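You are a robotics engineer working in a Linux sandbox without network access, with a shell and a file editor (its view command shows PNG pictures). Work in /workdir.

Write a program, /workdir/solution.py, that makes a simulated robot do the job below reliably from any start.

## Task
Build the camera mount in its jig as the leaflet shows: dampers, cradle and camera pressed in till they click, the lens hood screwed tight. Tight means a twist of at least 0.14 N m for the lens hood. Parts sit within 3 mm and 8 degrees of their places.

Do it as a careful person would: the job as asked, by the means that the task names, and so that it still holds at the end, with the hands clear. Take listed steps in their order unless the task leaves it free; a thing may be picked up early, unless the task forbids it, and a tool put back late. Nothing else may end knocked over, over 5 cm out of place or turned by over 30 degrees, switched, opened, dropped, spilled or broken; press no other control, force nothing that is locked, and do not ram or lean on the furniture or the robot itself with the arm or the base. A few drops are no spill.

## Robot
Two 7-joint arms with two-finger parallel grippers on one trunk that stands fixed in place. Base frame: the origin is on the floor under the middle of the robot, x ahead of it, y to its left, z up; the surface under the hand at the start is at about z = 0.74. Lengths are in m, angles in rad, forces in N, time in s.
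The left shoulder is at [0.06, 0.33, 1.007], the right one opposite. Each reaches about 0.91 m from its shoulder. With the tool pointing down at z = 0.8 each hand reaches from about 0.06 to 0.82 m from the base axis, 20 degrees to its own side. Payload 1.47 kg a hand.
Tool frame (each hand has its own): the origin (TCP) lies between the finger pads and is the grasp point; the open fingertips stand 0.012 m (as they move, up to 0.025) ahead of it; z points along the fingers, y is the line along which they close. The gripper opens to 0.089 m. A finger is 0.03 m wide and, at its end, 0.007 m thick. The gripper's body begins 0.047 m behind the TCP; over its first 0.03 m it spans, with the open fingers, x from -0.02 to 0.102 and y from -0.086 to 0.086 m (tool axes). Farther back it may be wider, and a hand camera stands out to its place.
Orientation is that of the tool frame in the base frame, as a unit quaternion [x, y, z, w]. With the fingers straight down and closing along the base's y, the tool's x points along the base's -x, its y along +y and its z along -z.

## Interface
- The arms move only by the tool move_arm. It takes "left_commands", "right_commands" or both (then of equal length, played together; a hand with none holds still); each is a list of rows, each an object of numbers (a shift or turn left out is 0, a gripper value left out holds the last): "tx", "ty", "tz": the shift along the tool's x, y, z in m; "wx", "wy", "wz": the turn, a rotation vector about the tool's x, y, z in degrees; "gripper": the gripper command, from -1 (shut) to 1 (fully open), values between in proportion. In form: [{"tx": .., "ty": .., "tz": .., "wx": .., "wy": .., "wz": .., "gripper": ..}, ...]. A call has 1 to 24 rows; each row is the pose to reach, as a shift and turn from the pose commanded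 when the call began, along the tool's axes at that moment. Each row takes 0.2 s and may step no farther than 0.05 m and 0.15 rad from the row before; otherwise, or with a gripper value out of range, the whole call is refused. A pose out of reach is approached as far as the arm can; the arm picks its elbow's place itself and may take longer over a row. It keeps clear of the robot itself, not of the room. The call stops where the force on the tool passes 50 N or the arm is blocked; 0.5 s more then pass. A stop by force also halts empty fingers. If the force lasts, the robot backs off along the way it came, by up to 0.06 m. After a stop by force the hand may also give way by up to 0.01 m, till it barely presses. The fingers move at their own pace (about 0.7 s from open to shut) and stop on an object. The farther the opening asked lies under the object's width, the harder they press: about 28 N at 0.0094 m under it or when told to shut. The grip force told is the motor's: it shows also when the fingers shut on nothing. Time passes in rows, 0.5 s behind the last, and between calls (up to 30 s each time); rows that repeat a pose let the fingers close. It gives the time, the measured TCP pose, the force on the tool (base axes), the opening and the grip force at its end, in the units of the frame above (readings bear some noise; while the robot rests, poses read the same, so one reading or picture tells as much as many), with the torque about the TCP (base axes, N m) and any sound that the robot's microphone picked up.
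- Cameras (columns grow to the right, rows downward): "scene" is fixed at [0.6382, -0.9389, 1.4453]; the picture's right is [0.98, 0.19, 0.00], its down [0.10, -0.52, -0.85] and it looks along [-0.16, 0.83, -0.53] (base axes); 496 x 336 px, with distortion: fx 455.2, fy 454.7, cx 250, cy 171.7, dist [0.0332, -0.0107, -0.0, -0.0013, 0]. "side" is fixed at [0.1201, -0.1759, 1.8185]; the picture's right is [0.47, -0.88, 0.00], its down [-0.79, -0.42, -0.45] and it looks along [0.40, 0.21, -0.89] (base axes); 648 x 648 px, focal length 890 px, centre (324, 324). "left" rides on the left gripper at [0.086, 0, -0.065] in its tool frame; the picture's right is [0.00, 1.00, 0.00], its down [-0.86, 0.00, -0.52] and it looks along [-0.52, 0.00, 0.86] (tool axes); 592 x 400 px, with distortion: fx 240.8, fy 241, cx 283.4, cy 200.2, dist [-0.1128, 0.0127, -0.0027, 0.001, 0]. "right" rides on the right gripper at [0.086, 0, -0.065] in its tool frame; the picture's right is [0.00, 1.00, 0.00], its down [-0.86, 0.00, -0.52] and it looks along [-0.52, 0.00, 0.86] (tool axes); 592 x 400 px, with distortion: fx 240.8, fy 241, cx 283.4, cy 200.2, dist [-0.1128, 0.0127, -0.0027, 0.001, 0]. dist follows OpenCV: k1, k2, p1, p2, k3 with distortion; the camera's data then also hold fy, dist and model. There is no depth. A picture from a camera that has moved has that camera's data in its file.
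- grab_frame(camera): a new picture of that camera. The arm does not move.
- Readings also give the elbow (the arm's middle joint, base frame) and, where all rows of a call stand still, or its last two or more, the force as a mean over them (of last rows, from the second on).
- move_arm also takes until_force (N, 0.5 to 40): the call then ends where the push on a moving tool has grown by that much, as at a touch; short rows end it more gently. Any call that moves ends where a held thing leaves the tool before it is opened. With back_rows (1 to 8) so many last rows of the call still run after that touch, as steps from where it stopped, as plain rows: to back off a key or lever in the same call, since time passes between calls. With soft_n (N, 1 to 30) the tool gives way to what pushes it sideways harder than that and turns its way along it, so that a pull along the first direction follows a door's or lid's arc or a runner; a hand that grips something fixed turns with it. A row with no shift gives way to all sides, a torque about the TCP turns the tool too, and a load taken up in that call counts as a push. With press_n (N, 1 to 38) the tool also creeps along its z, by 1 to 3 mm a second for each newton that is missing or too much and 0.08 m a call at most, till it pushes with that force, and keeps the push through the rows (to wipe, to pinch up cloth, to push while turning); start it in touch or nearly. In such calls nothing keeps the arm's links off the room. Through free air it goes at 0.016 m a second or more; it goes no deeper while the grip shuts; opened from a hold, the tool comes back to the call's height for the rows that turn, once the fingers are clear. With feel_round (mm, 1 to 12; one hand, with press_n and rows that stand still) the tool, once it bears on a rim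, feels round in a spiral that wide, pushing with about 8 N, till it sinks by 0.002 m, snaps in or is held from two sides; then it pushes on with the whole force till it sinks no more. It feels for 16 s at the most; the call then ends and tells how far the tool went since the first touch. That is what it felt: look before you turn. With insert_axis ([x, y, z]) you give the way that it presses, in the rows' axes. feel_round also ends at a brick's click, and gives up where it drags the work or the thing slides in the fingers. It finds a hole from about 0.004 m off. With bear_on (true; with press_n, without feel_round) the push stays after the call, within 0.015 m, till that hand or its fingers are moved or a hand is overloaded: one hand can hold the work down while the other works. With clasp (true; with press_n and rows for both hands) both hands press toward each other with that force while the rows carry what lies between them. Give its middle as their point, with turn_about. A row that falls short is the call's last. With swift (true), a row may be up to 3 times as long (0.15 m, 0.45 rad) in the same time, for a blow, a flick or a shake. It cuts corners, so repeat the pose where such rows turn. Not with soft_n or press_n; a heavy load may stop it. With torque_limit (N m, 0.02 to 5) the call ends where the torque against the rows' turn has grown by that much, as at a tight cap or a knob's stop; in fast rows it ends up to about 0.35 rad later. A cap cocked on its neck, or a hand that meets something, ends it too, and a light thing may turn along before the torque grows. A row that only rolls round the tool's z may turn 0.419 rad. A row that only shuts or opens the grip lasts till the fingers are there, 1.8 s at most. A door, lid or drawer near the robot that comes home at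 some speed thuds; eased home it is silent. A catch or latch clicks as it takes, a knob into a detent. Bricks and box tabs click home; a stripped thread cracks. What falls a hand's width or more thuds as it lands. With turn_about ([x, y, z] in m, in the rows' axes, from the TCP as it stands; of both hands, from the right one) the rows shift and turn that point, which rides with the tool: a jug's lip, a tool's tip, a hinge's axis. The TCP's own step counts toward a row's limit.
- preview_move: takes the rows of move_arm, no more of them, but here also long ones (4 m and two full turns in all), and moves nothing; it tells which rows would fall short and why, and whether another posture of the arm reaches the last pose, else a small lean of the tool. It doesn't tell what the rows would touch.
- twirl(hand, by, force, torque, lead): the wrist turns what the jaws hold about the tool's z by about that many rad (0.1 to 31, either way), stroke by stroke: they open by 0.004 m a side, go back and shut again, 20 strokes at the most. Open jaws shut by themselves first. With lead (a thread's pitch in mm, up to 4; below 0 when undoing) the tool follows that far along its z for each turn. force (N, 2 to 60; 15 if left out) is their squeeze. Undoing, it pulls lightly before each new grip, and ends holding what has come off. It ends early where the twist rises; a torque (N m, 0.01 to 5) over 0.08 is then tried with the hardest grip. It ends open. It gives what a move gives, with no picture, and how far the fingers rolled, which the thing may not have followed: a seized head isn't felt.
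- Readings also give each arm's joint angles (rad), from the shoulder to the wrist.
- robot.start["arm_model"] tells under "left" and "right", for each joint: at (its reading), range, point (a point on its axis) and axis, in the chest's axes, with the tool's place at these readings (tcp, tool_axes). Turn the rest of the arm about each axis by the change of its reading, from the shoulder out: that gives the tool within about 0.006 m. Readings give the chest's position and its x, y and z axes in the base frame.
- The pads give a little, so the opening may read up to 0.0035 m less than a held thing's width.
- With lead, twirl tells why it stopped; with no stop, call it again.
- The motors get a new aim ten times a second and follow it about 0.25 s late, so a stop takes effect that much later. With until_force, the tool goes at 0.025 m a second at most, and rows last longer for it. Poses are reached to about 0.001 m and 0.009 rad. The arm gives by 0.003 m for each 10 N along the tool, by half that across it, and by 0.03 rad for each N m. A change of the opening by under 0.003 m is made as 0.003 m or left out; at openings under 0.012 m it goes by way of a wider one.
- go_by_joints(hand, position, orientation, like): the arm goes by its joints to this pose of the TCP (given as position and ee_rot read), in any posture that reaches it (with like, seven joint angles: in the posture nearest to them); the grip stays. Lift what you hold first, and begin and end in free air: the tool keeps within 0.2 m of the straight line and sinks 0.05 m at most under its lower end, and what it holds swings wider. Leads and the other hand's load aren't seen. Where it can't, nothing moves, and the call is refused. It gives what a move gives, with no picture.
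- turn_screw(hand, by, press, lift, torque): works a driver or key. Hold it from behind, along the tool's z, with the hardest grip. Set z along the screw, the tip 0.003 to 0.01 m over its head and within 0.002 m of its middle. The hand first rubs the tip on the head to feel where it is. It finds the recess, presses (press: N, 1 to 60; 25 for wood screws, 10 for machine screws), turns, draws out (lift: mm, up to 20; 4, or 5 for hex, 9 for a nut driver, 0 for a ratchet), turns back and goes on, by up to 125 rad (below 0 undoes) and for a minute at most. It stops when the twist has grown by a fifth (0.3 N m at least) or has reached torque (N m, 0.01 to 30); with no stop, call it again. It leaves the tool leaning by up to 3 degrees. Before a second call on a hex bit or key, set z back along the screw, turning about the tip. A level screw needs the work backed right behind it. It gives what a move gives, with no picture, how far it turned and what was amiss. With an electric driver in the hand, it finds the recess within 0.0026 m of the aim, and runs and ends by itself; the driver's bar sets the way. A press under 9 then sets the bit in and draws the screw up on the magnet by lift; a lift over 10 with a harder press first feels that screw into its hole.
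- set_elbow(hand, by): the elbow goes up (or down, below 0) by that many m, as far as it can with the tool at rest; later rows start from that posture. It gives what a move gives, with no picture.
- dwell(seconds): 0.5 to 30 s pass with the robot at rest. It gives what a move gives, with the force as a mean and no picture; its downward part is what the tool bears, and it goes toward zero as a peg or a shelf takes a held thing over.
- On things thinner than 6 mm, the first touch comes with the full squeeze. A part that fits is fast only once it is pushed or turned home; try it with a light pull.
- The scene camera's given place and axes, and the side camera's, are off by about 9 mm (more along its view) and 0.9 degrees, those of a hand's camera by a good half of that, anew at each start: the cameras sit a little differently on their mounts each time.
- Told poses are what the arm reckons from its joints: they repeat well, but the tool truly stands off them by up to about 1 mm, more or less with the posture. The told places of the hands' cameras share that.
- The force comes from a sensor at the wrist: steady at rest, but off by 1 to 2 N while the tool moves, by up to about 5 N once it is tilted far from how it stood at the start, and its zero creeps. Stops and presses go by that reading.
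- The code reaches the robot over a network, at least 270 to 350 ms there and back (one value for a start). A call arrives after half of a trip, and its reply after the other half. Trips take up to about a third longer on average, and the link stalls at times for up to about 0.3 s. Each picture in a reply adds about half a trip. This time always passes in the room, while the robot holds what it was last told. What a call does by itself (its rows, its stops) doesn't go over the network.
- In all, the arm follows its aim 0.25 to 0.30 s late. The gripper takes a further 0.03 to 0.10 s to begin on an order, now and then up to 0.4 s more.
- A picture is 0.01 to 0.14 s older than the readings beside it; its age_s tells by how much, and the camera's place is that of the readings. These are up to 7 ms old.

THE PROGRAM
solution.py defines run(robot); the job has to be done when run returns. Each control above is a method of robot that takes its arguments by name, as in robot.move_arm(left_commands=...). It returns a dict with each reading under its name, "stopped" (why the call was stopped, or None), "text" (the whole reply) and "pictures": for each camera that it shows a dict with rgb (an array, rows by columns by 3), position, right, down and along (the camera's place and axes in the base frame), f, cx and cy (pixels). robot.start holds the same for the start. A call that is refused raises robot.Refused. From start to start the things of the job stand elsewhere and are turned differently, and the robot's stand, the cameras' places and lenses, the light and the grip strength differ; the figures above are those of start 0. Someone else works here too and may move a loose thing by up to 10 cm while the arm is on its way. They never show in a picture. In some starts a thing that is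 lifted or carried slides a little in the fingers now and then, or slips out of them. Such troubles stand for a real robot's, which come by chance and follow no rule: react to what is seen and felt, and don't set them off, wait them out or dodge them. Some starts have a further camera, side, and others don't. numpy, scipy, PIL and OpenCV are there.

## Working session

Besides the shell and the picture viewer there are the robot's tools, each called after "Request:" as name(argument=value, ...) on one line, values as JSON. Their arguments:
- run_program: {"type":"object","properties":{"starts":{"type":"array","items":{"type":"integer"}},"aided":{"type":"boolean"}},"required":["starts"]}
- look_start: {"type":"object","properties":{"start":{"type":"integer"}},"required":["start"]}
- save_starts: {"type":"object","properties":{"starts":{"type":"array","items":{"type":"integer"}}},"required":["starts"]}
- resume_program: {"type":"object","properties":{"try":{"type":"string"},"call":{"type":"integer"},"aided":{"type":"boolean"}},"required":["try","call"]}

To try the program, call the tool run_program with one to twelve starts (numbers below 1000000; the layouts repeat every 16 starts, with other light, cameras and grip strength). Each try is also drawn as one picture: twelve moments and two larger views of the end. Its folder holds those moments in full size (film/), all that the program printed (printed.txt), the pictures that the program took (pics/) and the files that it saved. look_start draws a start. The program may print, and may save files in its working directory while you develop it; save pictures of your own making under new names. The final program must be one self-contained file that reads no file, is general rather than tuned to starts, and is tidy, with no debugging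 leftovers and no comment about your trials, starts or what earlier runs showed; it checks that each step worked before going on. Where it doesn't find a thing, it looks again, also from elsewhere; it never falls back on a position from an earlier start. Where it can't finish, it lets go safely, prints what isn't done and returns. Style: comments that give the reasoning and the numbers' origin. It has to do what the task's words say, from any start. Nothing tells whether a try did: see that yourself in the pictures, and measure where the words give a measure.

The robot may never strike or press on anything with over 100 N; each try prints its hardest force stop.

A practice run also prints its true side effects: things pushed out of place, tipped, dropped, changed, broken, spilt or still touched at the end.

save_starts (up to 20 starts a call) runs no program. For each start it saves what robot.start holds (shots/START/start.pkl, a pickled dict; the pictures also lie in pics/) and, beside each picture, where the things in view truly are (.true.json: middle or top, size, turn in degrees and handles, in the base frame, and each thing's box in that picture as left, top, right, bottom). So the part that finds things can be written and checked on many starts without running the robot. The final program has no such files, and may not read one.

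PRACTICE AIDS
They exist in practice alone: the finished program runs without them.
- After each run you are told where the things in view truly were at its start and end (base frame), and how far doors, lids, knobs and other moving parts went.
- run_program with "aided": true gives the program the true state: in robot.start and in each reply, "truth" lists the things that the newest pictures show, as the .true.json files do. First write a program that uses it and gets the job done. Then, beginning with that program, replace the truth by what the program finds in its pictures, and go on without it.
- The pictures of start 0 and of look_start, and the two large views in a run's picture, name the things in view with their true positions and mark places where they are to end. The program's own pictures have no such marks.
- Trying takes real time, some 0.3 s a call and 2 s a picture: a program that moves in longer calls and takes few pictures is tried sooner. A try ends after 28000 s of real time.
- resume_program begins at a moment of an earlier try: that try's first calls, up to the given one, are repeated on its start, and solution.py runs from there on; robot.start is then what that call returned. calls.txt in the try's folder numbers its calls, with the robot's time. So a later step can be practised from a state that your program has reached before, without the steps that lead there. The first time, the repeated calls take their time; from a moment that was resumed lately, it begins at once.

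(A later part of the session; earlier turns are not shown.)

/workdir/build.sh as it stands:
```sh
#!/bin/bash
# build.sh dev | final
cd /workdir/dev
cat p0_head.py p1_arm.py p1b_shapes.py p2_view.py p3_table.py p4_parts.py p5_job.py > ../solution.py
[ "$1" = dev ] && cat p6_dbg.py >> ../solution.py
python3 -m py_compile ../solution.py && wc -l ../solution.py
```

```bash
cd /workdir && cat dev/p4_parts.py
```

```text
# ---------------------------------------------------------------- the parts

@dataclass(eq=False)
class Grasp:
    tool: np.ndarray                    # the tool's pose in the part's frame
    gap: float                          # what the shut fingers read
    opening: float
    cost: float
    use: str                            # "fit": it can be fitted so; "pass": handed over; "shift": only moved


def grasp(R, height, gap, slack, cost, use, across=0.0, depth=0.0):
    """A grasp with the part's axis at `height` lying `depth` behind the fingertips and `across` off their middle.

    R is the tool's orientation; the fingers open `slack` wider than the part.  All in mm.
    """
    on_pads = [across * MM, 0, fingertip(gap * MM) - depth * MM]
    return Grasp(pose(UP * height * MM - R @ on_pads, R), gap * MM, (gap + slack) * MM, cost, use)


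# A hand that leans toward one finger reaches farther; the part tips into line as the fingers shut.
LEANS = (0, 15, -15, 25, -25)


def side_grasps(height, *ways, leans=(0,)):
    """Grasps from above on a part that has fallen on its side, for (yaw, gap) pairs."""
    return [grasp(attitude(yaw, side * (90 + tilt)) @ about("x", lean), height, gap, 14 + abs(lean) / 2,
                  10 + abs(tilt) / 10 + abs(lean), "shift", 0, 8 - abs(lean) / 2)
            for yaw, gap in ways for side in (1, -1) for tilt in (0, 20, -20, 38, 60) for lean in leans]


def foot_grasps(yaw, height, gap):
    """Grasps on a part that stands on its head, from which the other hand takes it by its top."""
    return [grasp(attitude(yaw, 180 + pitch), height - corner_drop(pitch), gap, 14, abs(pitch) / 5, "pass")
            for pitch in (0, 15, -15, 30, -30)]


def off_middle(grasps, x, y=0):
    """The same grasps that far (mm) off the part's middle, to either side."""
    return [replace(each, tool=shifted(each.tool, [side * x * MM, side * y * MM, 0]))
            for each in grasps for side in (1, -1)]


def wall_grasps(yaw):
    """Grasps on a wall of the cradle's pocket, which is 2.7 mm thick; they need next to no room beside it."""
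    return [grasp(attitude(yaw, pitch), -1.5 + corner_drop(pitch), 2.7, 12, 12 + abs(pitch) / 10, "shift")
            for pitch in (0, 20, -20, 40, -40)]


def corner_drop(pitch):
    """How much lower (mm) than its middle the corner of a pitched fingertip, 30 mm wide, lies."""
    return 15 * abs(np.sin(np.radians(pitch)))


@dataclass(eq=False)
class Kind:
    name: str
    colour: str                         # the map in which it is sought
    area: tuple                         # least and most of that colour which it shows, mm2
    patch: float                        # height of that patch's middle in the part's frame, mm
    layers: list                        # for fit()
    solid: list
    turn: int                           # it is the same when turned about its z by this
    rests: list                         # orientations to try in a fit
    grasps: list
    sure: float                         # a fit with a smaller share of its outline on edges is not it
    seats: list                         # its places in the plate's frame
    lead_in: float                      # how far over its seat it first meets its counterpart
    push: float                         # the most that it is pushed with: half again what it takes to click
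    fallen: "Kind" = None               # the same part fallen over, if that takes other rests or layers

    @property
    def turns(self):
        return [pose(rotation=about("z", yaw)) for yaw in range(0, 360, self.turn)]

    def posed(self, upward):
        """The description that suits the part when its axis has that upward component."""
        return self.fallen if self.fallen and upward < 0.5 else self


def tilted(degrees, step, axes="y"):
    """Orientations with that tilt, at every `step` of yaw."""
    return [about("z", yaw) @ about(axis, degrees)
            for axis in axes for yaw in range(0, 360 if degrees % 180 else 180, step)]


UPTURNED = about("x", 180)


# A standing damper is held by its upper stem with the fingertips 2 mm over the collar, which then
# takes the push.  A lying one is held by the ball, 9.5 mm off the pads' middle so that the stem
# stands free for the other hand; where that leaves no room, anyhow, to lay it in the open first.
DAMPER_GRASPS = (
    [grasp(attitude(0, pitch), COLLAR + 2 + 6.4 * np.tan(np.radians(abs(pitch))), 7, 17, abs(pitch) / 8, "fit")
     for pitch in (0, 10, -10, 20, -20, 30, -30)]
    + [grasp(attitude(0, side * 90 + tilt), BALL, 17.8, 12, cost, "pass" if across > 0 else "shift",
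             side * across, depth)
       for side in (1, -1) for across in (9.5, 0, -9.5)
       for tilt, depth, cost in ((0, 6, 0), (0, 3.5, 3), (12, 4, 3), (-12, 4, 3), (25, 4, 5), (-25, 4, 5))]
    + [grasp(attitude(0, 90) @ about("z", 90), 0, 39, 12, cost, "shift", across, depth)
       for across in (0, 9.5, -9.5) for depth, cost in ((6, 6), (3.5, 9))])
# The cradle is held across its pocket, the fingertips 2 mm over the flange.  Held along it, the
# fingers would be in the way of the dampers' stems, so that is only good for moving it.
# Upturned, it is held by one end of its flange, which leaves the middle to the other hand.
CRADLE_GRASPS = ([grasp(attitude(yaw, pitch), -1.5 + corner_drop(pitch), gap, 13, abs(pitch) / 4 + yaw / 30,
                        "shift" if yaw or abs(pitch) > 16 else "fit")
                  for yaw, gap in ((0, 45.1), (90, 63.1)) for pitch in (0, 8, -8, 16, -16, 25, -25)]
                 + off_middle(foot_grasps(0, 2, 57.1), 37)
                 + off_middle(wall_grasps(90), 30.7) + off_middle(wall_grasps(0), 0, 21.7))
# The camera is held across its body, the fingertips 6 mm over where the cradle's walls will be.
CAMERA_GRASPS = ([grasp(attitude(yaw, pitch), -10 + corner_drop(pitch), gap, 14, abs(pitch) / 6 + yaw / 90, "fit")
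                  for yaw, gap in ((0, 40), (90, 58)) for pitch in (0, 10, -10, 20, -20, 30, -30, 38, -38, 45, -45)]
                 + side_grasps(-9, (0, 40), (90, 58), leans=LEANS) + foot_grasps(90, -10, 58))
# The hood is held with the fingertips 3.5 mm over the table.  One that has rolled against something
# leaves no room for a finger at its rim; it is held by its two faces, to lay it in the open first.
HOOD_GRASPS = ([grasp(attitude(0, pitch), -5.5 + corner_drop(pitch), 40.4, 14, abs(pitch) / 5, "fit")
                for pitch in (0, 12, -12, 22, -22, 32, -32)]
               + side_grasps(0, (0, 39.6)) + foot_grasps(0, 5.5, 40.4)
               + [grasp(attitude(0, 90) @ about("z", side * 90) @ about("x", lean), 0, 17.5, 14,
                        20 + abs(lean) / 3 + abs(across) / 5, "shift", across, -8)
                  for side in (1, -1) for lean in LEANS for across in (0, 16, -16)])


def seats(height, spots=((0, 0),)):
    return [pose(np.array([x, y, height]) * MM) for x, y in spots]


# The plate's holes lie 86 by 38 mm apart.  The seats' heights are those of the parts' middles when
# they are stacked as the leaflet shows; the hood's is on top of its thread, 2.4 mm over its end.
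DAMPERS = Kind("damper", "blue", (130, 700), BALL, [("blue", DAMPER, [])], DAMPER, 15,
               tilted(0, 180) + tilted(90, 30), DAMPER_GRASPS, 0.75,
               seats(12, itertools.product((43, -43), (19, -19))), 8 * MM, 25)
CRADLES = Kind("cradle", "red", (2500, 9000), -3.5, [("red", CRADLE, [])], CRADLE, 180,
               tilted(0, 15), CRADLE_GRASPS, 0.7, seats(25.5), 13 * MM, 32)
CAMERAS = Kind("camera", "dark", (550, 2000), 18,
               [("dark", LENS, []), ("dark", BARREL, NOSE), ("pale", BODY, BARREL + NOSE),
                ("light", BODY_TOP, BARREL + NOSE)], BODY + BARREL + NOSE, 180,
               tilted(0, 15), CAMERA_GRASPS, 0.5, seats(48), 10 * MM, 32)
HOODS = Kind("lens hood", "orange", (300, 2000), 0, [("orange", HOOD, [])], HOOD, 15,
             tilted(0, 180), HOOD_GRASPS, 0.6, seats(81), 2 * MM, 3)
CRADLES.fallen = replace(CRADLES, rests=tilted(180, 15))
# At 133 degrees the camera rests on a short edge and the rim of its lens.
CAMERAS.fallen = replace(CAMERAS, patch=-9, rests=tilted(90, 20, "xy") + tilted(133, 20) + tilted(180, 20),
                         layers=[("pale", BODY, BARREL + NOSE)])
HOODS.fallen = replace(HOODS, rests=tilted(90, 30) + [UPTURNED])
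KINDS = (DAMPERS, CRADLES, CAMERAS, HOODS)      # in the leaflet's order


def patches(kind, view, level, known):
    """Lines of sight to the patches of a kind's colour and size that show whole and are no known thing."""
    mask = (view.maps[kind.colour] > (0.72 if kind is CAMERAS else 0.4)).astype(np.uint8)
    if kind is CAMERAS:                 # bridge the bright ring round the lens; drop holes and the plate's rim
        mask[np.abs(view.maps["warmth"]) > 0.35] = 0
        pixel = view.pixel(level + 30 * MM)
        mask = cv2.morphologyEx(mask, cv2.MORPH_CLOSE, disc(2.5 / pixel + 1))
        mask = cv2.morphologyEx(mask, cv2.MORPH_OPEN, disc(8 / pixel))
    _, labels, stats, _ = cv2.connectedComponentsWithStats(mask)
    cut = set(labels[view.hand]) | set(labels[[0, -1]].ravel()) | set(labels[:, [0, -1]].ravel())
    rays = []
    for label in set(np.flatnonzero(stats[:, cv2.CC_STAT_AREA] > 15)) - cut - {0}:
        rim = cv2.convexHull(np.argwhere(labels == label)[:, ::-1].astype(np.int32))[:, 0]
        sight = view.rays(rim)
        if len(rim) < 3 or sight[:, 2].max() > -0.2:
            continue
        moments = cv2.moments(((level + 20 * MM - view.eye[2]) * sight[:, :2] / sight[:, 2:] / MM).astype(np.float32))
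        if not moments["m00"]:
            continue
        ray = unit(np.array([moments["m10"] / moments["m00"] * MM, moments["m01"] / moments["m00"] * MM,
                             level + 20 * MM - view.eye[2]]))
        area = moments["m00"] * -ray[2]
        if kind.area[0] < area < kind.area[1] * 1.6 and not view.covers(known, view.eye + ray * 0.1):
            rays.append(ray)
    return rays


def sightings(kind, views, level, known):
    """The points in which lines of sight to a kind's patches meet, those that most views agree on first."""
    lines = [(view.eye, ray) for view in views for ray in patches(kind, view, level, known)]
    tolerance = (3 + np.sqrt(kind.area[0]) / 5) * MM    # a larger patch's middle shifts more with the view
    found = []
    while len(lines) > 1:
        eyes, rays = (np.array(column) for column in zip(*lines))
        across = np.eye(3) - rays[:, :, None] * rays[:, None]
        options = []
        for i, j in itertools.combinations(range(len(lines)), 2):
            if angle(rays[i], rays[j]) > 10 and np.linalg.norm(eyes[i] - eyes[j]) > 0.02:
                point = np.linalg.solve(across[i] + across[j], across[i] @ eyes[i] + across[j] @ eyes[j])
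                agree = np.linalg.norm(np.einsum("nij,nj->ni", across, point - eyes), axis=1) < tolerance
                if agree[i] and agree[j] and -0.01 < point[2] - level < 0.13:
                    options.append((agree.sum() - (point[2] - level), agree))    # of equals, the lower one
        if not options:
            break
        agree = max(options, key=lambda option: option[0])[1]
        found.append(np.linalg.solve(across[agree].sum(0), np.einsum("nij,nj->i", across[agree], eyes[agree])))
        lines = [line for line, used in zip(lines, agree) if not used]
    return found


def lowest(kind, P):
    return min(apply(P, piece)[:, 2].min() for piece in kind.solid)


def on_table(kind, spot, R, level):
    return pose(np.r_[spot[:2], level - lowest(kind, pose(rotation=R))], R)


def measure(kind, views, point, level):
    """The pose of the part whose patch lies at `point`, or None if it has not the part's shape.

    It is taken to lie flat on the table unless a freer fit, which has more ways to err, is clearly better.
    """
    def best_fit(guesses, spread):
        best = None, 0
        for guess in guesses:
            if best[1] < 0.95:
                tried = fit(kind.layers, views, guess, spread, reach=14 if kind is CRADLES else 8)
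                best = max(best, tried, key=lambda result: result[1])
        return best

    # A line of sight tells the place to about 6 mm; the rests lie up to 30 degrees apart.
    guesses = [pose(point - R[:, 2] * kind.patch * MM, R) for R in kind.rests]
    P, share = best_fit([on_table(kind, guess[:3, 3], guess[:3, :3], level) for guess in guesses],
                        (6, 6, 0.5, 0.01, 0.01, 15))
    if share < 0.85:
        free, free_share = best_fit(guesses, (6, 6, 5, 6, 6, 15))
        if free_share > share + 0.15 or share < kind.sure:
            P, share = free, free_share
    if share < kind.sure or not face_up(kind, views, P):
        return kind.fallen and measure(kind.fallen, views, point, level)
    if kind is CAMERAS.fallen and P[2, 2] > -0.5:
        return barrel_end(views, P)
    return way_up(views, P) if kind is HOODS else P


def black(views, points):
    """Whether the points show darker than a shadow does, in all views."""
    return all(np.median(view.sample(view.maps["dark"], view.project(points))) > 0.75 for view in views)


def face_up(kind, views, P):
    """Whether a camera shows its lens, or a cradle the walls of its pocket.

    Along a wall the red steps by 15 % or more within 2 mm; on the plain underside by 3 % at most.
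    """
    if kind is CRADLES:
        pocket = apply(P, np.moveaxis(np.mgrid[-33:34:2, -24:25:2, :1], 0, -1)[:, :, 0] * MM)
        reds = [view.sample(view.maps["red"], view.project(pocket)) for view in views]
        return any(np.abs(np.diff(np.median(red, axis))).max() > 0.07 * np.median(red)
                   for red in reds for axis in (0, 1))
    return kind is not CAMERAS or black(views, apply(P, LENS[0] * [0.6, 0.6, 1]))


def barrel_end(views, P):
    """A lying camera's pose with its black barrel at the right end of the body; None if neither end has one."""
    return next((guess for guess in (P, P @ pose((0, 0, -18 * MM), UPTURNED))
                 if black(views, apply(guess, [UP * 17 * MM]) + UP * 17 * MM)), None)


def way_up(views, P):
    """A hood's pose with its mouth at the right end: inside, that shows a radius of 17.4 mm, its foot 16.3."""
    P = P if P[2, 2] > 0 else P @ pose(rotation=UPTURNED)
    beyond = []
    for view in views:
        _, pixels, normals = view.outline(moved(P, [lathed((16.8, 9))]), view.fingers)
        beyond += list(view.edges("dark", pixels, normals, 3)[0])
    return P if sum(beyond) >= 0 else P @ pose(rotation=UPTURNED)
```

```bash
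cd /workdir && sed -n 1,400p dev/p5_job.py
```

```text
# ---------------------------------------------------------------- getting about

CLEAR = 62 * MM                         # over the table; the tallest loose thing, the camera, has 52 mm


@dataclass(eq=False)
class Hold:
    """An arm's grasp on a part at `place`: in the base frame while planning, in the tool frame once held."""
    arm: Arm
    kind: Kind
    grasp: Grasp
    place: np.ndarray
    cost: float = 0.0
    seat: np.ndarray = None

    @property
    def tool(self):
        return self.place @ self.grasp.tool


def cheapest(holds):
    return min(filter(None, holds), key=lambda hold: hold.cost, default=None)


def way_out(T):
    """The steepest direction in which the pads slide along a part's sides."""
    return unit(UP - T[:3, 1] * T[2, 1])


def flat_distance(a, b):
    return np.linalg.norm(a[:2] - b[:2])


class Bench:
    """The arms at the table: what is known to stand there, and how they get about and look."""

    def __init__(self, robot):
        self.arms = {name: Arm(robot, name) for name in SIDE}
        self.refused = robot.Refused
        self.table = Table()
        self.leaflet = self.plate = None
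        self.jig = None                 # the plate's pose at the calibration
        self.measured_by = None         # the arm in whose reckoning the plate's pose is; they differ by 1 mm
        self.fitted = []                # (kind, seat) of the parts that are in
        self.unclicked = None           # the seat of the last of them, as long as that has not clicked
        self.leads = None               # for each kind, where loose parts were seen; None if that is out of date
        self.screwed, self.tight = 0, False             # the lens hood's turn so far (rad), and its state
        self.setbacks = 0

    def built(self, kinds=KINDS):
        """The fitted parts' pieces, in the plate's frame."""
        return [piece for kind, seat in self.fitted if kind in kinds for piece in moved(seat, kind.solid)]

    def open_seats(self, kind):
        return [seat for seat in kind.seats if not any(seat is taken for _, taken in self.fitted)]

    def known(self):
        return moved(self.leaflet, LEAFLET) + moved(self.plate, JIG + self.built())

    def update_table(self, leaflet_error=4):
        self.table.set_solids(moved(self.leaflet, leaflet_steps(leaflet_error)) + moved(self.plate, JIG + self.built()))

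    # -- travel

    def body(self, arm):
        """Points all over a hand and its load, in the tool frame."""
        points = hand_skin(round(arm.gap / MM))
        if arm.load:
            points = np.vstack([points, apply(arm.load.place, skin(arm.load.kind.solid, 4 * MM))])
        return points

    def passable(self, arm, stops, room):
        """Whether straight legs between the stops stay in reach and keep as much room as their ends have.

        Of an arm that has strayed from its easy postures it is only asked that it ends in one.
        """
        roll, strayed = arm.joints[6], arm.posture(stops[0]) is None
        for A, B in zip(stops, stops[1:]):
            if np.allclose(A, B):
                continue
            q, turn, needed = arm.posture(B), arm.turn_between(A, roll, B), min(room(A), room(B))
            n = 4 * int(1 + max(np.linalg.norm(B[:3, 3] - A[:3, 3]) / 0.06, abs(turn) / 30))
            path = [between(A, B, turn, i / n) for i in range(1, n + 1)]
            if any(room(T) < needed for T in path[:-1]):
                return False
            if not strayed and any(arm.posture(T) is None for T in path[3::4]):
                return False
            roll = roll if q is None else q[6]
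        return arm.posture(stops[-1]) is not None

    def travel(self, arm, goal):
        """Up, over and down to a pose; higher or nearer to the robot where the straight way isn't free."""
        body = self.body(arm)

        def room(T):
            return min(self.table.room(apply(T, body)), 9)

        def raised(T, height, back=0.0):
            rise = max(0, self.table.level + height - apply(T, body)[:, 2].min())
            return shifted(T, [-np.clip(T[0, 3] - 0.42, 0, back), 0, rise])

        def above(T):                   # nothing overhangs, so straight up is always free
            options = [shifted(raised(T, CLEAR), UP * rise) for rise in np.arange(0, 0.08, 0.01)]
            options.sort(key=lambda T: -room(T))
            return next((T for T in options if arm.posture(T) is not None), raised(T, CLEAR))

        start = arm.tool
        first, last = above(start), above(goal)
        for needed, height, back in itertools.product((9, 2), (CLEAR, 0.09, 0.13, 0.18, 0.3), (0, 0.05, 0.12, 0.25)):
            stops = [first, raised(first, height, back), raised(last, height, back), last]
            if min(room(stops[1]), room(stops[2])) >= needed and self.passable(arm, stops, room):
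                break
        else:
            raise Setback(f"the {arm.name} hand has no free way")
        for previous, stop in zip([start] + stops, stops + [goal]):
            if not np.allclose(previous, stop, atol=0.3 * MM):
                arm.line(stop)
            if stop is stops[2]:
                arm.lift_elbow()

    def park(self, arm):
        """Out to its own side, high over the table, with the elbow up again."""
        if not arm.parked:
            goal = pose((0.42, arm.side * 0.66, 1.08), attitude(180 + arm.side * 40))
            # By its joints the tool may stray 0.2 m, so first it has to be well off the leaflet and the table.
            if arm.tool[2, 3] < self.table.level + 0.2 or arm.tool[0, 3] > 0.55:
                self.travel(arm, goal)
            arm.by_joints(goal)
            arm.parked = True

    def use(self, arm):
        """Make way for an arm by parking the other."""
        self.park(self.arms[OTHER[arm.name]])
        return arm

    # -- looking

    def can_look(self, arm, T, target):
        """Whether a pose is in reach and clear of all things, and nothing tall stands in its line of sight."""
        points = apply(T, np.vstack([self.body(arm), hand_skin(round(FULL_GAP / MM))]))
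        sight = np.linspace(target, (T @ arm.mount)[:3, 3], 30)[6:]
        return (points[:, 2].min() > self.table.level + CLEAR - 5 * MM and self.table.room(points) >= 12
                and self.table.room(sight[sight[:, 2] > self.table.level + CLEAR]) > 0 and arm.posture(T) is not None)

    def look_from(self, arm, poses):
        views = []
        for T in poses:
            self.travel(self.use(arm), T)
            if arm.gap < 0.08:
                arm.grip(FULL_GAP)                      # open fingers hide the least
            views.append(arm.look())
        return views

    def peek(self, target, arms=None, again=0):
        """Two close pictures of a spot, 0.12 m apart and as steep as can be; other ones after each setback."""
        turns = np.roll((0, -30, 30, -60, 60), -self.setbacks - again).tolist() + [-90, 90, -130, 130]
        for arm in arms or sorted(self.arms.values(), key=lambda arm: flat_distance(arm.shoulder, target)):
            for (pitch, distance, above), turn in itertools.product(
                    ((12, 0.18, 12), (25, 0.18, 12), (35, 0.18, 16), (15, 0.23, 12), (40, 0.24, 20)), turns):
                yaw = 180 + arm.bearing(pose(target)) + turn
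                poses = [arm.viewpoint(target, yaw, pitch, distance, above, aside) for aside in (-0.06, 0.06)]
                if all(self.can_look(arm, T, target) for T in poses):
                    return self.look_from(arm, poses)
        return []

    def survey(self):
        """Four pictures with each hand from 0.43 m up, well over the leaflet; other ones after each setback.

        They show each spot that a hand can reach at least twice, unhidden by the fingers.
        """
        views, shift = [], wrap(self.setbacks, 3) * 0.04
        aims = ((0.55, 0.3, 30), (0.38, 0.26, 18), (0.36, 0.06, 15), (0.58, 0.06, 34))          # x, y and pitch
        for arm in self.arms.values():
            views += self.look_from(arm, [arm.viewpoint(np.array([x + shift / 2, arm.side * y + shift, 0.74]),
                                                        180 + 300 * shift, pitch, 0.43, 0) for x, y, pitch in aims])
        return views

    def sighted(self, kind, views):
        """Where views show loose parts of a kind; first those that fell onto the jig, since they are in the way."""
        floor = np.where(self.table.solid > 0, self.table.solid + 2.5, 12 if kind is CAMERAS else -6) * MM
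        floor[~self.table.top] = np.inf
        points = [point for point in sightings(kind, views, self.table.level, moved(self.leaflet, LEAFLET))
                  if point[2] > self.table.level + floor[tuple(cell_of(point))]]
        return sorted(points, key=lambda point: self.table.solid[tuple(cell_of(point))] == 0)

    def take_stock(self, views, close=()):
        """Note the loose parts and all things' heights from a survey; closer pictures help to sight the parts."""
        self.leads = {kind: self.sighted(kind, [*views, *close]) for kind in KINDS}
        self.table.note(views, self.known())
        # A camera that has fallen on its side shows no lens to know it by.
        bulky = sorted(self.table.bulky_things(), key=lambda at: flat_distance(at, self.plate[:3, 3]))
        self.leads[CAMERAS] += bulky[:1 + self.setbacks]

    def calibrate(self, arm, plate):
        """Fit the camera's place on the hand to five pictures from all round the plate; returns its pose too."""
        target, poses = plate[:3, 3], []
        for turn, first in ((-125, (0, 0.22, 18)), (-70, (20, 0.18, 7)), (0, (30, 0.2, 7)),
                            (60, (-5, 0.2, 12)), (125, (15, 0.19, 2))):
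            options = (arm.viewpoint(target, 180 + arm.bearing(plate) + arm.side * turn * share, *how)
                       for share in (1, 0.8, 0.6)
                       for how in (first, (-15, 0.2, 18), (10, 0.2, 7), (20, 0.2, 7), (30, 0.21, 7), (35, 0.23, 16)))
            poses += itertools.islice((T for T in options if self.can_look(arm, T, target)), 1)
        views, share = self.look_from(arm, poses), 0
        # The told place may be 10 mm off, which shows twice from opposite sides: 25 pixels.  So the
        # whole outline is caught first; then only the corners count, which the clamps leave free.
        for reach, hiding in ((36, []), (8, CLAMPS)) if len(views) > 2 else ():
            plate, share = fit([("dark", PLATE, hiding)], views, plate, (10, 10, 10, 0.01, 0.01, 5),
                               reach=reach, calibrate=True)
        if share < 0.6:
            arm.mount = arm.told_mount
            raise Setback(f"the {arm.name} camera could not be calibrated on the plate")
        return plate, views

    def get_bearings(self):
        """Find the leaflet and the plate, calibrate both cameras, and note where all else lies."""
        for arm in self.arms.values():
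            self.park(arm)
        views, table = self.survey(), self.table
        table.find_top(views)
        # The leaflet shows pale for 80 mm and more behind its foot; a row of fixtures has gaps within that.
        leaflet = table.find_rectangle(views, "pale", 0, [], (0, 0.08, 0.21), (-0.02, 0.04, 0.235), range(-45, 46, 3))
        self.leaflet, share = fit([("pale", LEAFLET, [])], views, leaflet, (15, 15, 0.01, 0.01, 0.01, 4), reach=12)
        if share < 0.2:
            raise Setback("the leaflet was not found")
        self.plate = table.find_rectangle(views, "dark", PLATE_HEIGHT, moved(self.leaflet, LEAFLET),
                                          (-0.061, 0.061, 0.039), (-0.069, 0.069, 0.047), range(0, 180, 5))
        self.update_table(leaflet_error=18)             # till the cameras are calibrated
        heights, close = [], []
        for arm in reversed(self.arms.values()):
            self.plate, pictures = self.calibrate(arm, self.plate)
            heights.append(self.plate[2, 3])
            close += pictures
        self.table.level = np.mean(heights) - PLATE_HEIGHT
        self.leaflet[2, 3] = self.table.level
        self.leaflet = fit([("pale", LEAFLET, [])], views, self.leaflet, (15, 15, 0.01, 0.01, 0.01, 4), reach=8)[0]
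        self.update_table()
        self.take_stock(views, close)
        self.jig, self.measured_by = self.plate, arm

    def find(self, kind):
        """The pose of a loose part of that kind, with the things round it entered in the table."""
        leads, followed = self.leads[kind], 0
        while leads:
            lead = leads.pop(0)
            views = self.peek(lead)
            if not views:
                continue
            points = sorted(self.sighted(kind, views), key=lambda point: flat_distance(point, lead))
            for point in [point for point in points[:1] if flat_distance(point, lead) < 0.03] + [lead]:
                P = measure(kind, views, point, self.table.level)
                if P is not None and not any(np.linalg.norm(P[:3, 3] - (self.plate @ seat)[:3, 3]) < 0.01
                                             for _, seat in self.fitted):
                    self.table.note(views, self.known(), P[:3, 3], moved(P, kind.solid))
                    leads.append(P[:3, 3])              # at the back: after a setback, another comes first
                    return P
            if followed < 3:                            # it may have been moved
                leads[:0] = [point for point in points if flat_distance(point, lead) >= 0.03
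                             and all(flat_distance(point, other) > 0.02 for other in leads)][:1]
                followed += 1
        self.leads = None
        raise Setback(f"no loose {kind.name} was where it had been seen")

    def landmarks(self):
        """The layers by which the assembly is measured: the dampers that are in, later the cradle.

        Unlike the dark parts, they can't be taken for a shadow.
        """
        lead = DAMPERS if self.open_seats(CRADLES) else CRADLES
        return [(lead.colour, moved(seat, lead.solid), self.built(KINDS[2:]))
                for kind, seat in self.fitted if kind is lead]

    def plate_edge(self):
        """One more such layer, till the cradle shades it."""
        return [("dark", PLATE, CLAMPS + self.built())] if self.open_seats(CRADLES) else []

    def remeasure(self, views):
        """Fit the plate's pose anew, within the 1 mm of play that it has in the jig and the arms' own errors."""
        layers = self.landmarks() + self.plate_edge()
        plate, share = fit(layers, views, self.plate, (1.5, 1.5, 0.5, 0.01, 0.01, 1), reach=5)
        if share < 0.7 or not near(plate, self.jig, 4 * MM, 2):
            return False
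        self.plate = plate
        self.update_table()
        return True

    def drift(self, view):
        """How far off its measured place the assembly shows in one picture: the arm's error varies with its posture."""
        if self.landmarks():
            plate, share = fit(self.landmarks(), [view], self.plate, (0.5, 0.5, 0.01, 0.01, 0.01, 0.01), reach=4)
            if share > 0.7 and near(plate, self.plate, 1.5 * MM, 1):
                return (plate - self.plate)[:3, 3]
            if share < 0.2 and not self.open_seats(DAMPERS):        # fewer dampers may all be hidden by the hand
                raise Setback("the assembly is not in its jig")
        return np.zeros(3)

    def in_seat(self, kind, seat, views):
        """Whether a part is within 5 mm and 10 degrees of its seat; from there a hood centres itself when turned."""
        S = self.plate @ seat
        P, share = fit(kind.layers, views, S, (2, 2, 2, 3, 3, 3), reach=6)
        return share > 0.6 * kind.sure and angle(P[:3, 2], UP) < 10 and np.linalg.norm((P - S)[:3, 3]) < 5 * MM

    def inspect(self, arm):
        """Measure the assembly anew, and see that a part which may be loose is in its seat.

        That is one which has neither clicked nor been turned.  Any other is fast unless it was heard
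        to pop out, and must not be pulled at: the plate would come out of the jig with it.
        """
        popped = any(each.popped for each in self.arms.values())
        doubted = [(kind, seat) for kind, seat in self.fitted
                   if kind is self.fitted[-1][0] and (popped or seat is self.unclicked and not self.screwed)]
        target = self.plate[:3, 3] + UP * max([seat[2, 3] / 2 for _, seat in self.fitted], default=0)
        measured, self.measured_by = False, arm
        for again in range(3):
            views = self.peek(target, [arm], again)
            if not views:
                return
            measured = measured or self.remeasure(views)
            doubted = [(kind, seat) for kind, seat in doubted if not self.in_seat(kind, seat, views)]
            if measured and not doubted:
                break
        if not measured:                                # a fallen part may hide it; only a clear fit elsewhere counts
            plate, share = fit(self.landmarks() + self.plate_edge(), views, self.plate, (10, 10, 4, 3, 3, 8), reach=24)
            if share > 0.6 and not near(plate, self.jig, 5 * MM, 4):
                raise Setback("the assembly is not in its jig")
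        for kind, seat in doubted:
            self.vacate(seat)
            self.leads[kind].insert(0, apply(self.plate, seat[:3, 3]))
        if doubted:
            raise Setback(f"the {doubted[0][0].name} is not in its seat")

    def vacate(self, seat):
        self.fitted = [part for part in self.fitted if part[1] is not seat]
        self.screwed, self.tight = 0, False
        self.update_table()


# ---------------------------------------------------------------- the job

class Job(Bench):
    """Choosing grasps, and handling the parts."""

    # -- planning

    def hold(self, arm, kind, grasp, P):
        """The easiest of the ways, alike for the part, in which an arm can have a grasp on it at P.

        Little room costs (10 at 2 mm), and so do fingers that close aslant, since they tend to tip the part.
        """
        hand, options = hand_skin(round(grasp.opening / MM)), []
        for turn in kind.turns:
            T = P @ turn @ grasp.tool
            if angle(T[:3, 2], -UP) < 63 and arm.stretch(T) < 0.72:
                room = min(self.table.room(apply(shifted(T, rise * way_out(T)), hand)) for rise in (0, 0.02))
                if room:
                    cost = grasp.cost + arm.strain(T) + 20 / room + 12 * abs(T[2, 1])
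                    options.append(Hold(arm, kind, grasp, P @ turn, cost))
        lift = np.clip(self.table.level + CLEAR - lowest(kind, P), kind.lead_in + 0.03, CLEAR)
        return next((hold for hold in sorted(options, key=lambda hold: hold.cost)
                     if all(arm.posture(shifted(hold.tool, rise * UP)) is not None for rise in (0, lift))), None)

    def hold_at_seat(self, arm, kind, grasp):
        """The easiest way for an arm to have a grasp on a part that sits in one of the free seats."""
        holds = []
        for seat in self.open_seats(kind):
            hold = self.hold(arm, kind, grasp, self.plate @ seat)
            if hold:
                hold.seat = seat
                holds.append(hold)
        return cheapest(holds)

    def plan(self, kind, P, endings):
        """The best pick of a part at P from which it can be fitted, by that hand or after a hand-over."""
        picks = []
        for arm, grasp in itertools.product(self.arms.values(), kind.grasps):
            ending = endings.get((arm, grasp))
            if grasp.use == "pass":
                ending = endings[self.arms[OTHER[arm.name]], kind.grasps[0]]
            pick = (ending or grasp.use == "pass") and self.hold(arm, kind, grasp, P)
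            if pick:
                pick.cost += ending.cost if ending else 30      # the taker has to stand it on the table first
                picks.append(pick)
        return cheapest(picks)

    def resting_place(self, arm, kind, grasp, endings=None):
        """A hold that sets the part down in the open; with `endings`, so that it can be fitted from there."""
        size = max(np.linalg.norm(piece, axis=1).max() for piece in kind.solid)
        spots = sorted(GRID[::10, ::10][self.table.clearance()[::10, ::10] > size + 0.025],
                       key=lambda spot: flat_distance(spot, np.array([0.5, 0])))        # in easy reach of both hands
        for spot in spots[self.setbacks % 4 * 10:][:60:3]:                              # others after a setback
            holds = [self.hold(arm, kind, grasp, on_table(kind, spot, R, self.table.level))
                     for R in kind.posed(-grasp.tool[2, 2]).rests]
            for hold in sorted(filter(None, holds), key=lambda hold: hold.cost)[:12:3]:
                if endings is None or self.plan(kind, hold.place, endings):
                    return hold
        return None

    # -- handling
```

```bash
cd /workdir && sed -n 400,769p dev/p5_job.py
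```

```text
    def sight(self, arm, kind, P, spread):
        """Correct a resting part's pose by one picture."""
        P, share = fit(kind.posed(P[2, 2]).layers, [arm.look()], P, (spread, spread, 0.01, 0.01, 0.01, spread),
                       reach=3 + 2 * spread)
        if share < kind.sure - 0.22:                    # from the fingers' place less of it shows clearly
            raise Setback(f"the {kind.name} is not where it was")
        return P

    def close_in(self, hold):
        """Bring the open fingers round a part, with a look from above and one from there."""
        arm, kind, grasp = hold.arm, hold.kind, hold.grasp
        top = max(self.table.level + CLEAR, max(piece[:, 2].max() for piece in moved(hold.place, kind.solid)) + 0.012)
        out = way_out(hold.tool) * (top - apply(hold.tool, hand_skin(round(grasp.opening / MM)))[:, 2].min())
        self.travel(self.use(arm), shifted(hold.tool, out + UP * 0.005))
        arm.grip(grasp.opening)
        hold.place = self.sight(arm, kind, hold.place, 3)
        arm.settle(shifted(hold.tool, out))
        if arm.feel(-out, 2.5 * MM):
            raise Setback(f"the fingers met something on the way to the {kind.name}")
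        hold.place = self.sight(arm, kind, hold.place, 1)
        arm.settle(hold.tool)

    def seize(self, arm, kind, grasp):
        """Shut the fingers; the gap tells whether they have the part as planned, within the pads' give."""
        arm.grip(0)
        if abs(arm.gap - grasp.gap) > 2.5 * MM or arm.empty:
            raise Setback(f"the fingers missed the {kind.name}")
        arm.load = Hold(arm, kind, grasp, inv(grasp.tool))

    def pick(self, hold):
        kind = hold.kind
        self.close_in(hold)
        self.seize(hold.arm, kind, hold.grasp)
        self.leads[kind] = [lead for lead in self.leads[kind] if flat_distance(lead, hold.place[:3, 3]) > 0.012]
        self.unhook(hold.arm, hold.place)

    def unhook(self, arm, P):
        """Level a load whose stem or hole is caught at a damper's seat; aslant it would jam and lift the plate."""
        catches = {DAMPERS: [-UP * 15 * MM], CRADLES: [np.r_[seat[:2, 3], -5 * MM] for seat in DAMPERS.seats]}
        caught = [apply(P, catch) for catch, seat in itertools.product(catches.get(arm.load.kind, []), DAMPERS.seats)
                  if flat_distance(apply(P, catch), apply(self.plate, seat[:3, 3])) < 6 * MM]
        if caught and angle(P[:3, 2], UP) < 45:
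            pivot = max(caught, key=lambda point: point[2])
            arm.line(pose(pivot, swing(P[:3, 2], UP)) @ pose(-pivot) @ arm.tool, 4 * MM)

    def let_go(self, arm):
        opening, arm.load = arm.load.grasp.opening, None
        arm.grip(opening)

    def see_load(self, arm):
        """Measure the part in the fingers, where it may have slid down; returns the picture.

        Too little of it shows to tell a swing from a slide.  The flat pads keep it from swinging
        unless it is pushed, so the fit is only free along the way that its weight pulls it.
        """
        load, kind, view = arm.load, arm.load.kind, arm.look()
        if abs(arm.gap - load.grasp.gap) > 3 * MM:
            raise Setback(f"the {kind.name} has slipped")
        # Over the dark assembly the camera's body is told by its lightness; a damper's stem is in the fingers' shade.
        layers = [("light" if name == "pale" else name, *rest) for name, *rest in kind.layers]
        layers = [("blue", DAMPER[:-1], DAMPER[-1:])] if kind is DAMPERS else layers
        gripped, closing, out = view.tool @ load.place, view.tool[:3, 1], way_out(view.tool)
        P, share = None, 0
        for slid in (0, 3, 6, 10):
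            tried = fit(layers, [view], shifted(gripped, -out * slid * MM), (0.4, 0.3, 1, 0.1, 0.7, 0.1),
                        np.c_[np.cross(closing, out), closing, out], 4)
            if P is None or tried[1] > share + 0.1:
                P, share = tried
            if share > 0.9 * kind.sure:
                break
        if share < 0.6 * kind.sure:
            # Pitched fingers leave too little of a damper in sight for a fit, as long as it has not slid.
            if kind is not DAMPERS or len(view.outline(moved(gripped, DAMPER[:-1]), view.fingers)[0]) >= 10:
                raise Setback(f"the {kind.name} is not seen in the fingers")
            P = gripped
        load.place = inv(view.tool) @ P
        view.fingers += moved(P, kind.solid)
        return view

    def set_down(self, hold):
        """Lower the load till it is felt to touch, and let go."""
        if hold is None:
            raise Setback("there is no free place on the table")
        arm = hold.arm
        self.travel(arm, shifted(hold.place @ inv(arm.load.place), UP * CLEAR))
        arm.line(shifted(hold.place @ inv(arm.load.place), UP * 0.025))
        arm.feel(-UP * 0.03, 1.4 * MM)
        self.let_go(arm)
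        self.leads[hold.kind].insert(0, hold.place[:3, 3])
        self.table.enter(moved(hold.place, hold.kind.solid))

    def put_away(self, arm):
        """Set the load down in the open, however it now sits in the fingers."""
        self.set_down(self.resting_place(arm, arm.load.kind, replace(arm.load.grasp, tool=inv(arm.load.place))))

    def shift(self, kind, P, endings=None):
        """Take a part to a resting place; tells whether a hand could get at it."""
        picks = [self.hold(arm, kind, grasp, P) for arm in self.arms.values() for grasp in kind.grasps]
        for pick in sorted(filter(None, picks), key=lambda pick: pick.cost)[:4]:
            place = self.resting_place(pick.arm, kind, pick.grasp, endings)
            if place:
                self.pick(pick)
                self.set_down(place)
                return True
        return False

    def drag(self, P):
        """Draw a damper that has rolled against something 30 mm into the open; tells whether a hand could.

        Fingertips 14 mm apart cage its ball from above.  They meet it 6 mm over its middle, just
        higher than the fixtures, and feel their way there from 3 mm above.
        """
        ball, clearance, drags = apply(P, UP * BALL * MM), self.table.clearance(), []
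        for arm, yaw, lean, across, sign in itertools.product(self.arms.values(), range(0, 360, 15), (0, 15),
                                                              (0, 9, -9), (1, -1)):
            R = about("z", arm.bearing(P)) @ about("y", -lean) @ attitude(yaw)          # leaning, it reaches farther
            T = pose(ball + UP * 9 * MM - R @ [across * MM, 0, fingertip(14 * MM)], R)
            path = np.linspace(0, sign * 0.03 * unit(R[:, 1] * [1, 1, 0]), 4)
            if (all(self.table.room(apply(shifted(T, by), hand_skin(14))) for by in path)
                    and all(arm.posture(shifted(T, by)) is not None for by in (path[-1], UP * CLEAR))):
                gain = clearance[tuple(cell_of(ball + path).T)].mean() / MM
                cost = arm.strain(T) + (lean + abs(across)) / 3 - gain
                drags.append((Hold(arm, DAMPERS, Grasp(inv(P) @ T, 0, 14 * MM, 0, "shift"), P, cost), path[-1]))
        if drags:
            hold, way = min(drags, key=lambda drag: drag[0].cost)
            self.close_in(hold)
            hold.arm.feel(-UP * 6 * MM, 1 * MM)
            hold.arm.unhindered(hold.arm.nudge(way))
            self.leads[DAMPERS].insert(0, self.leads[DAMPERS].pop() + way)
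        return bool(drags)

    def make_room(self, spot):
        """Take away the nearest loose part that is within a hand's reach (90 mm) of a spot."""
        distance, kind, i = min(((flat_distance(lead, spot), kind, i) for kind in KINDS
                                 for i, lead in enumerate(self.leads[kind]) if flat_distance(lead, spot) > 0.015),
                                key=lambda entry: entry[0], default=(1, None, None))
        if distance < 0.09:
            self.leads[kind].insert(0, self.leads[kind].pop(i))
            self.shift(kind, self.find(kind))

    def hand_over(self, giver):
        """Pass the load to the other hand, which takes it by its top and has its own camera below, out of the way.

        For a damper that is held by its ball the hands lean 45 degrees toward each other.  For a
        part that is held by its foot they lie level, and their fingers pass each other.
        """
        kind, taker = giver.load.kind, self.arms[OTHER[giver.name]]
        grasp, hand = kind.grasps[0], hand_skin(round(kind.grasps[0].opening / MM))
        lean, heights = (45, (0.11, 0.14, 0.26)) if kind is DAMPERS else (90, (0.2, 0.26))
        for best, x, height, heading in itertools.product((-1, -2), (0.46, 0.5, 0.42), heights, (0, 15, -15, 30, -30)):
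            taking = pose((x, 0, self.table.level + height), attitude(-taker.side * 90 + heading, -lean))
            D = taking @ inv(grasp.tool)
            giving = sorted((D @ turn @ inv(giver.load.place) for turn in kind.turns),
                            key=lambda T: T[:3, 2] @ taking[:3, 0] if kind is DAMPERS else T[0, 0])[best]
            stations = [taking @ pose((0, y, z)) for y, z in ((0, -0.14), (-0.04, -0.05), (0.04, -0.05), (0, 0))]
            stops = [(giver, giving), (giver, giving @ pose((0, 0, -0.1)))] + [(taker, T) for T in stations]
            if all(arm.posture(T) is not None and self.table.room(apply(T, hand)) >= 9 for arm, T in stops):
                break
        else:
            raise Setback("the hands have no place to meet")
        self.travel(giver, giving)
        taker.grip(grasp.opening)
        self.travel(taker, stations[0])
        try:
            D = giver.tool @ inv(giving) @ D
            views = []
            for T in stations[1:3]:
                taker.line(T, 0.02)
                views.append(taker.look())
                views[-1].fingers += moved(giver.tool, fingers(giver.gap)[:2])
            D, share = fit(kind.layers, views, D, (3, 3, 3, 6, 6, 0.01), D[:3, :3], reach=10)
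            if share < 0.6 * kind.sure:
                raise Setback(f"the {kind.name} is not seen in the fingers")
            taker.line(D @ grasp.tool @ pose((0, 0, -0.045)), 0.02)
            if taker.feel(taker.tool[:3, 2] * 0.045):
                raise Setback("the hands touched")
            taker.settle(D @ grasp.tool)
            self.seize(taker, kind, grasp)
        except Setback:
            taker.grip(grasp.opening)
            taker.line(taker.tool @ pose((0, 0, -0.14)), 0.02)
            self.park(taker)
            raise
        self.let_go(giver)
        giver.line(giver.tool @ pose((0, 0, -0.1)), 0.02)
        self.park(giver)
        return taker

    def press(self, arm, unloaded, goal_height):
        """Push the load down till it clicks or the force reaches its limit, then take the push off.

        Tells whether it got past the rim.  In its lead-in a part stops 1 to 3 mm short; if it
        bears 7 N more than 5 mm short, it is on the rim.  The arm gives like a spring
        (1.3 N/mm) and slides outward as it does, so each step leans 0.3 toward the shoulder,
        and it yields 0.25 mm to each newton felt from the side.
        """
        start, sent, limit = arm.tool[:3, 3], np.zeros(3), arm.load.kind.push
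        inward = unit((arm.shoulder - start) * [1, 1, 0])
        for _ in range(25):
            push, entered = arm.force - unloaded, (arm.tool @ arm.load.place)[2, 3] < goal_height + 5 * MM
            if arm.clicked or push[2] > (limit if entered else min(limit, 7)):
                break
            step = (0.3 * inward * (push[2] > 1) - UP) * 3 * MM + 0.25 * MM * push * [1, 1, 0]
            sent += step
            stopped = arm.nudge(step)
            if stopped and (entered or arm.clicked):    # a stop takes the push off by itself
                return True
            arm.unhindered(stopped)
        arm.nudge(0.95 * (arm.tool[:3, 3] - start - sent), 4 * MM)
        return entered or arm.clicked

    def insert(self, arm):
        """Put the load in a free seat; if none is in reach with this grasp, on the table to be gripped anew."""
        load, kind = arm.load, arm.load.kind
        hold = self.hold_at_seat(arm, kind, load.grasp)
        if hold is None:
            return self.put_away(arm)
        seat, height = inv(self.plate) @ hold.place, hold.place[2, 3]

        def over_rim(by):
            return shifted(self.plate @ seat @ inv(load.place), UP * (kind.lead_in + by))

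        self.travel(arm, over_rim(0.03))
        arm.clicked, unloaded = False, arm.force
        self.see_load(arm)
        arm.line(over_rim(0.005), 0.012)
        drift = self.drift(self.see_load(arm))
        arm.settle(shifted(over_rim(0.005), drift))
        arm.feel(-UP * (kind.lead_in + 0.007), 1.3 * MM)
        if not self.press(arm, unloaded, height):
            arm.rows([np.eye(4)] * 3, press_n=10, feel_round=3.5, insert_axis=(arm.tool[:3, :3].T @ -UP).tolist())
            if not self.press(arm, unloaded, height):
                raise Setback(f"the {kind.name} stays on the rim")
        self.let_go(arm)
        self.fitted.append((kind, hold.seat))
        self.unclicked = hold.seat
        self.update_table()
        # Even half in, a part sticks enough to lift the plate out of its jig.  So one that has not
        # clicked is gripped anew where it stands, which sets it straight, and pressed again.
        for _ in range(2):
            if not arm.clicked and kind is not HOODS:   # the hood is only set on its thread
                arm.settle(shifted(self.plate @ seat @ load.grasp.tool, drift + UP * 3 * MM))
                self.seize(arm, kind, load.grasp)
                self.press(arm, unloaded, height)
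                self.let_go(arm)
        if arm.clicked:
            self.unclicked = None
        elif kind is not HOODS:
            print(f"The {kind.name} was pressed three times, but no click was heard.")
        self.inspect(arm)

    def mount(self, kind):
        """Fit one part; one that can't be fitted from where it lies is first set down in the open."""
        P = self.find(kind)
        endings = {(arm, grasp): self.hold_at_seat(arm, kind, grasp)
                   for arm in self.arms.values() for grasp in kind.grasps if grasp.use == "fit"}
        pick = self.plan(kind, P, endings)
        if pick:
            fitter = self.arms[OTHER[pick.arm.name]] if pick.grasp.use == "pass" else pick.arm
            if fitter is not self.measured_by:
                self.inspect(fitter)
            self.pick(pick)
            self.insert(self.hand_over(pick.arm) if pick.grasp.use == "pass" else pick.arm)
        elif not (self.shift(kind, P, endings) or self.shift(kind, P) or kind is DAMPERS and self.drag(P)):
            self.table.enter(moved(P, kind.solid))
            self.make_room(P[:3, 3])
            raise Setback(f"no hand can get at the {kind.name}")

    def screw(self):
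        """Screw the hood down its thread (0.8 mm a turn, 3 turns) and measure the twist that it then holds.

        The strokes keep to the middle of the wrist's range, since at its ends the elbow would
        swing round: 150 degrees each, so that eight do it.  A twist that rises within the first
        two turns is no sign that the hood is home.
        """
        seat = HOODS.seats[0]
        hold = cheapest(self.hold(arm, HOODS, HOODS.grasps[0], self.plate @ seat) for arm in self.arms.values())
        if hold is None:
            raise Setback("no hand can stand upright over the hood")
        arm = hold.arm
        if arm is not self.measured_by:
            self.inspect(arm)
        self.close_in(hold)
        for _ in range(12):
            arm.line(pose(np.r_[self.plate[:2, 3], arm.tool[2, 3]], attitude(180 + arm.bearing(self.plate) + 75)))
            stopped = arm.call("twirl", hand=arm.name, by=np.radians(150), force=15, torque=0.18, lead=0.8)
            arm.unhindered(stopped, "twist")
            self.screwed += arm.reply["fingers rolled"]
            if stopped:
                break
        if self.screwed < 4 * np.pi or not stopped:     # it is cocked, or hasn't taken: off with it, to begin anew
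            self.screwed = 0
            if "come off" in str(arm.call("twirl", hand=arm.name, by=-8 * np.pi, force=40, lead=-0.8)):
                self.vacate(seat)
                self.seize(arm, HOODS, hold.grasp)
            raise Setback("the lens hood did not run down its thread")
        self.seize(arm, HOODS, hold.grasp)
        unloaded = arm.read("torque")[2]
        for _ in range(25):
            arm.unhindered(arm.rows([pose(rotation=about("z", 0.6))] * 3))      # up to 0.15 N m more each time
            twist = abs(arm.read("torque")[2] - unloaded)
            if twist > 0.185:                           # the 0.14 asked for, and twice the sensor's noise
                break
        self.let_go(arm)
        if twist <= 0.185:
            raise Setback("the lens hood is not tight")
        self.tight = True
        if arm.popped:
            self.inspect(arm)

    def recover(self):
        """After a setback: set down what is still held, open the fingers, and see where a lost part fell."""
        for arm in self.arms.values():
            if not arm.parked:
                arm.call("dwell", seconds=0.5)          # for fresh readings
                if arm.load and arm.empty:
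                    arm.load, self.leads = None, None
                if arm.load:
                    self.put_away(arm)
                elif arm.read("grip_force") > 5:
                    arm.grip(arm.gap + 0.014)

    def withdraw(self, arm):
        """Get the hand clear; a part for which no free place was reached is lowered onto what is below."""
        if arm.load:
            arm.feel(-UP * 0.15)
            self.let_go(arm)
        self.park(arm)

    def undone(self):
        return ([f"{len(self.open_seats(kind))} x {kind.name} not fitted" for kind in KINDS if self.open_seats(kind)]
                + ["the lens hood is not tight"] * (not self.tight))

    def advance(self):
        """Do the next thing that is to be done."""
        missing = [kind for kind in KINDS if self.open_seats(kind)]
        if self.jig is None:
            self.get_bearings()
        elif self.leads is None:
            self.take_stock(self.survey())
        elif missing:
            self.mount(missing[0])
        else:
            self.screw()

    def attempt(self, step, *arguments):
        """Run a step and tell whether it worked; unreadable pictures show up as errors in the arithmetic."""
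        try:
            step(*arguments)
        except (Setback, self.refused, ValueError, cv2.error) as trouble:
            print("Setback:", trouble)
            self.setbacks, self.measured_by = self.setbacks + 1, None
            return False
        return True


def run(robot):
    """Go step by step, recover after each setback, and give up only when many steps bring no part in."""
    job, well = Job(robot), True
    for step in itertools.count():
        if well and not job.undone() or step > 24 + 6 * len(job.fitted):        # a smooth job takes nine steps
            break
        well = job.attempt(job.advance if well else job.recover)
    if not well:
        job.attempt(job.recover)
    for arm in job.arms.values():
        if not job.attempt(job.withdraw, arm):
            job.attempt(job.withdraw, arm)
    print("Not done: " + "; ".join(job.undone()) if job.undone() else "The camera mount is built.")
```

```bash
cd /workdir && ./build.sh dev && python3 dev/mkresume.py 048_start7005 4 048_start7014 6 >> solution.py && python3 -m py_compile solution.py && echo ok
```

```text
1862 ../solution.py
ok
```

Request:
resume_program(try="047_start7005", call=221, aided=true)

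```text
start 7005: the program ran to its end; ended at 899 s after 218 calls; force stops 0; side effects: none; picture: runs/053_start7005/film.png
truly, at the start (base frame, m): rubber damper middle [0.69, 0.198, 0.76], turned -4.0 degrees; rubber damper middle [0.737, 0.011, 0.76], turned 64.0 degrees; rubber damper middle [0.674, 0.358, 0.76], turned -33.0 degrees; rubber damper middle [0.756, 0.139, 0.76], turned -135.0 degrees; camera cradle middle [0.496, 0.088, 0.747], turned -172.0 degrees; mapping camera middle [0.752, -0.061, 0.766], turned -106.0 degrees; lens hood middle [0.519, -0.031, 0.749], turned -127.0 degrees; damper holder middle [0.615, 0.245, 0.747], turned -90.0 degrees
truly, at the end (base frame, m): rubber damper middle [0.61, -0.003, 0.778], turned -6.0 degrees; rubber damper middle [0.65, 0.083, 0.778], turned 57.0 degrees; rubber damper middle [0.612, 0.083, 0.778], turned -54.0 degrees; rubber damper middle [0.648, -0.003, 0.778], turned -153.0 degrees; camera cradle middle [0.63, 0.04, 0.792], turned -91.0 degrees; mapping camera middle [0.63, 0.04, 0.814], turned -91.0 degrees; lens hood middle [0.63, 0.04, 0.844], turned -121.0 degrees
[215] The camera mount is built.
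[215] sim 899 s, cpu 24 s, 48 views
```

Request:
resume_program(try="047_start7014", call=484, aided=true)

```text
start 7014: the program ran to its end; ended at 1209 s after 176 calls; force stops 0; side effects: none; picture: runs/054_start7014/film.png
truly, at the start (base frame, m): rubber damper middle [0.653, 0.114, 0.76], turned -87.0 degrees; rubber damper middle [0.49, 0.066, 0.76], turned 98.0 degrees; rubber damper middle [0.468, -0.002, 0.76], turned -107.0 degrees; rubber damper middle [0.697, 0.168, 0.76], turned -37.0 degrees; camera cradle middle [0.523, -0.215, 0.76], turned -119.0 degrees; mapping camera middle [0.699, -0.093, 0.766], turned -78.0 degrees; lens hood middle [0.659, 0.245, 0.749], turned -28.0 degrees; damper holder middle [0.565, 0.195, 0.747], turned -90.0 degrees; cradle rest middle [0.55, -0.2, 0.747], turned -90.0 degrees; hanger plate middle [0.58, -0.01, 0.764], turned -90.0 degrees
truly, at the end (base frame, m): rubber damper middle [0.562, 0.033, 0.778], turned -103.0 degrees; rubber damper middle [0.6, 0.033, 0.778], turned 119.0 degrees; rubber damper middle [0.56, -0.053, 0.778], turned -112.0 degrees; rubber damper middle [0.598, -0.053, 0.778], turned -1.0 degrees; camera cradle middle [0.58, -0.01, 0.792], turned -91.0 degrees; mapping camera middle [0.58, -0.01, 0.814], turned -91.0 degrees; lens hood middle [0.58, -0.01, 0.844], turned -40.0 degrees
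[38] Setback: the left arm was stopped (stopped in row 10 (left hand): the held thin
[173] The camera mount is built.
[173] sim 1209 s, cpu 16 s, 38 views
```

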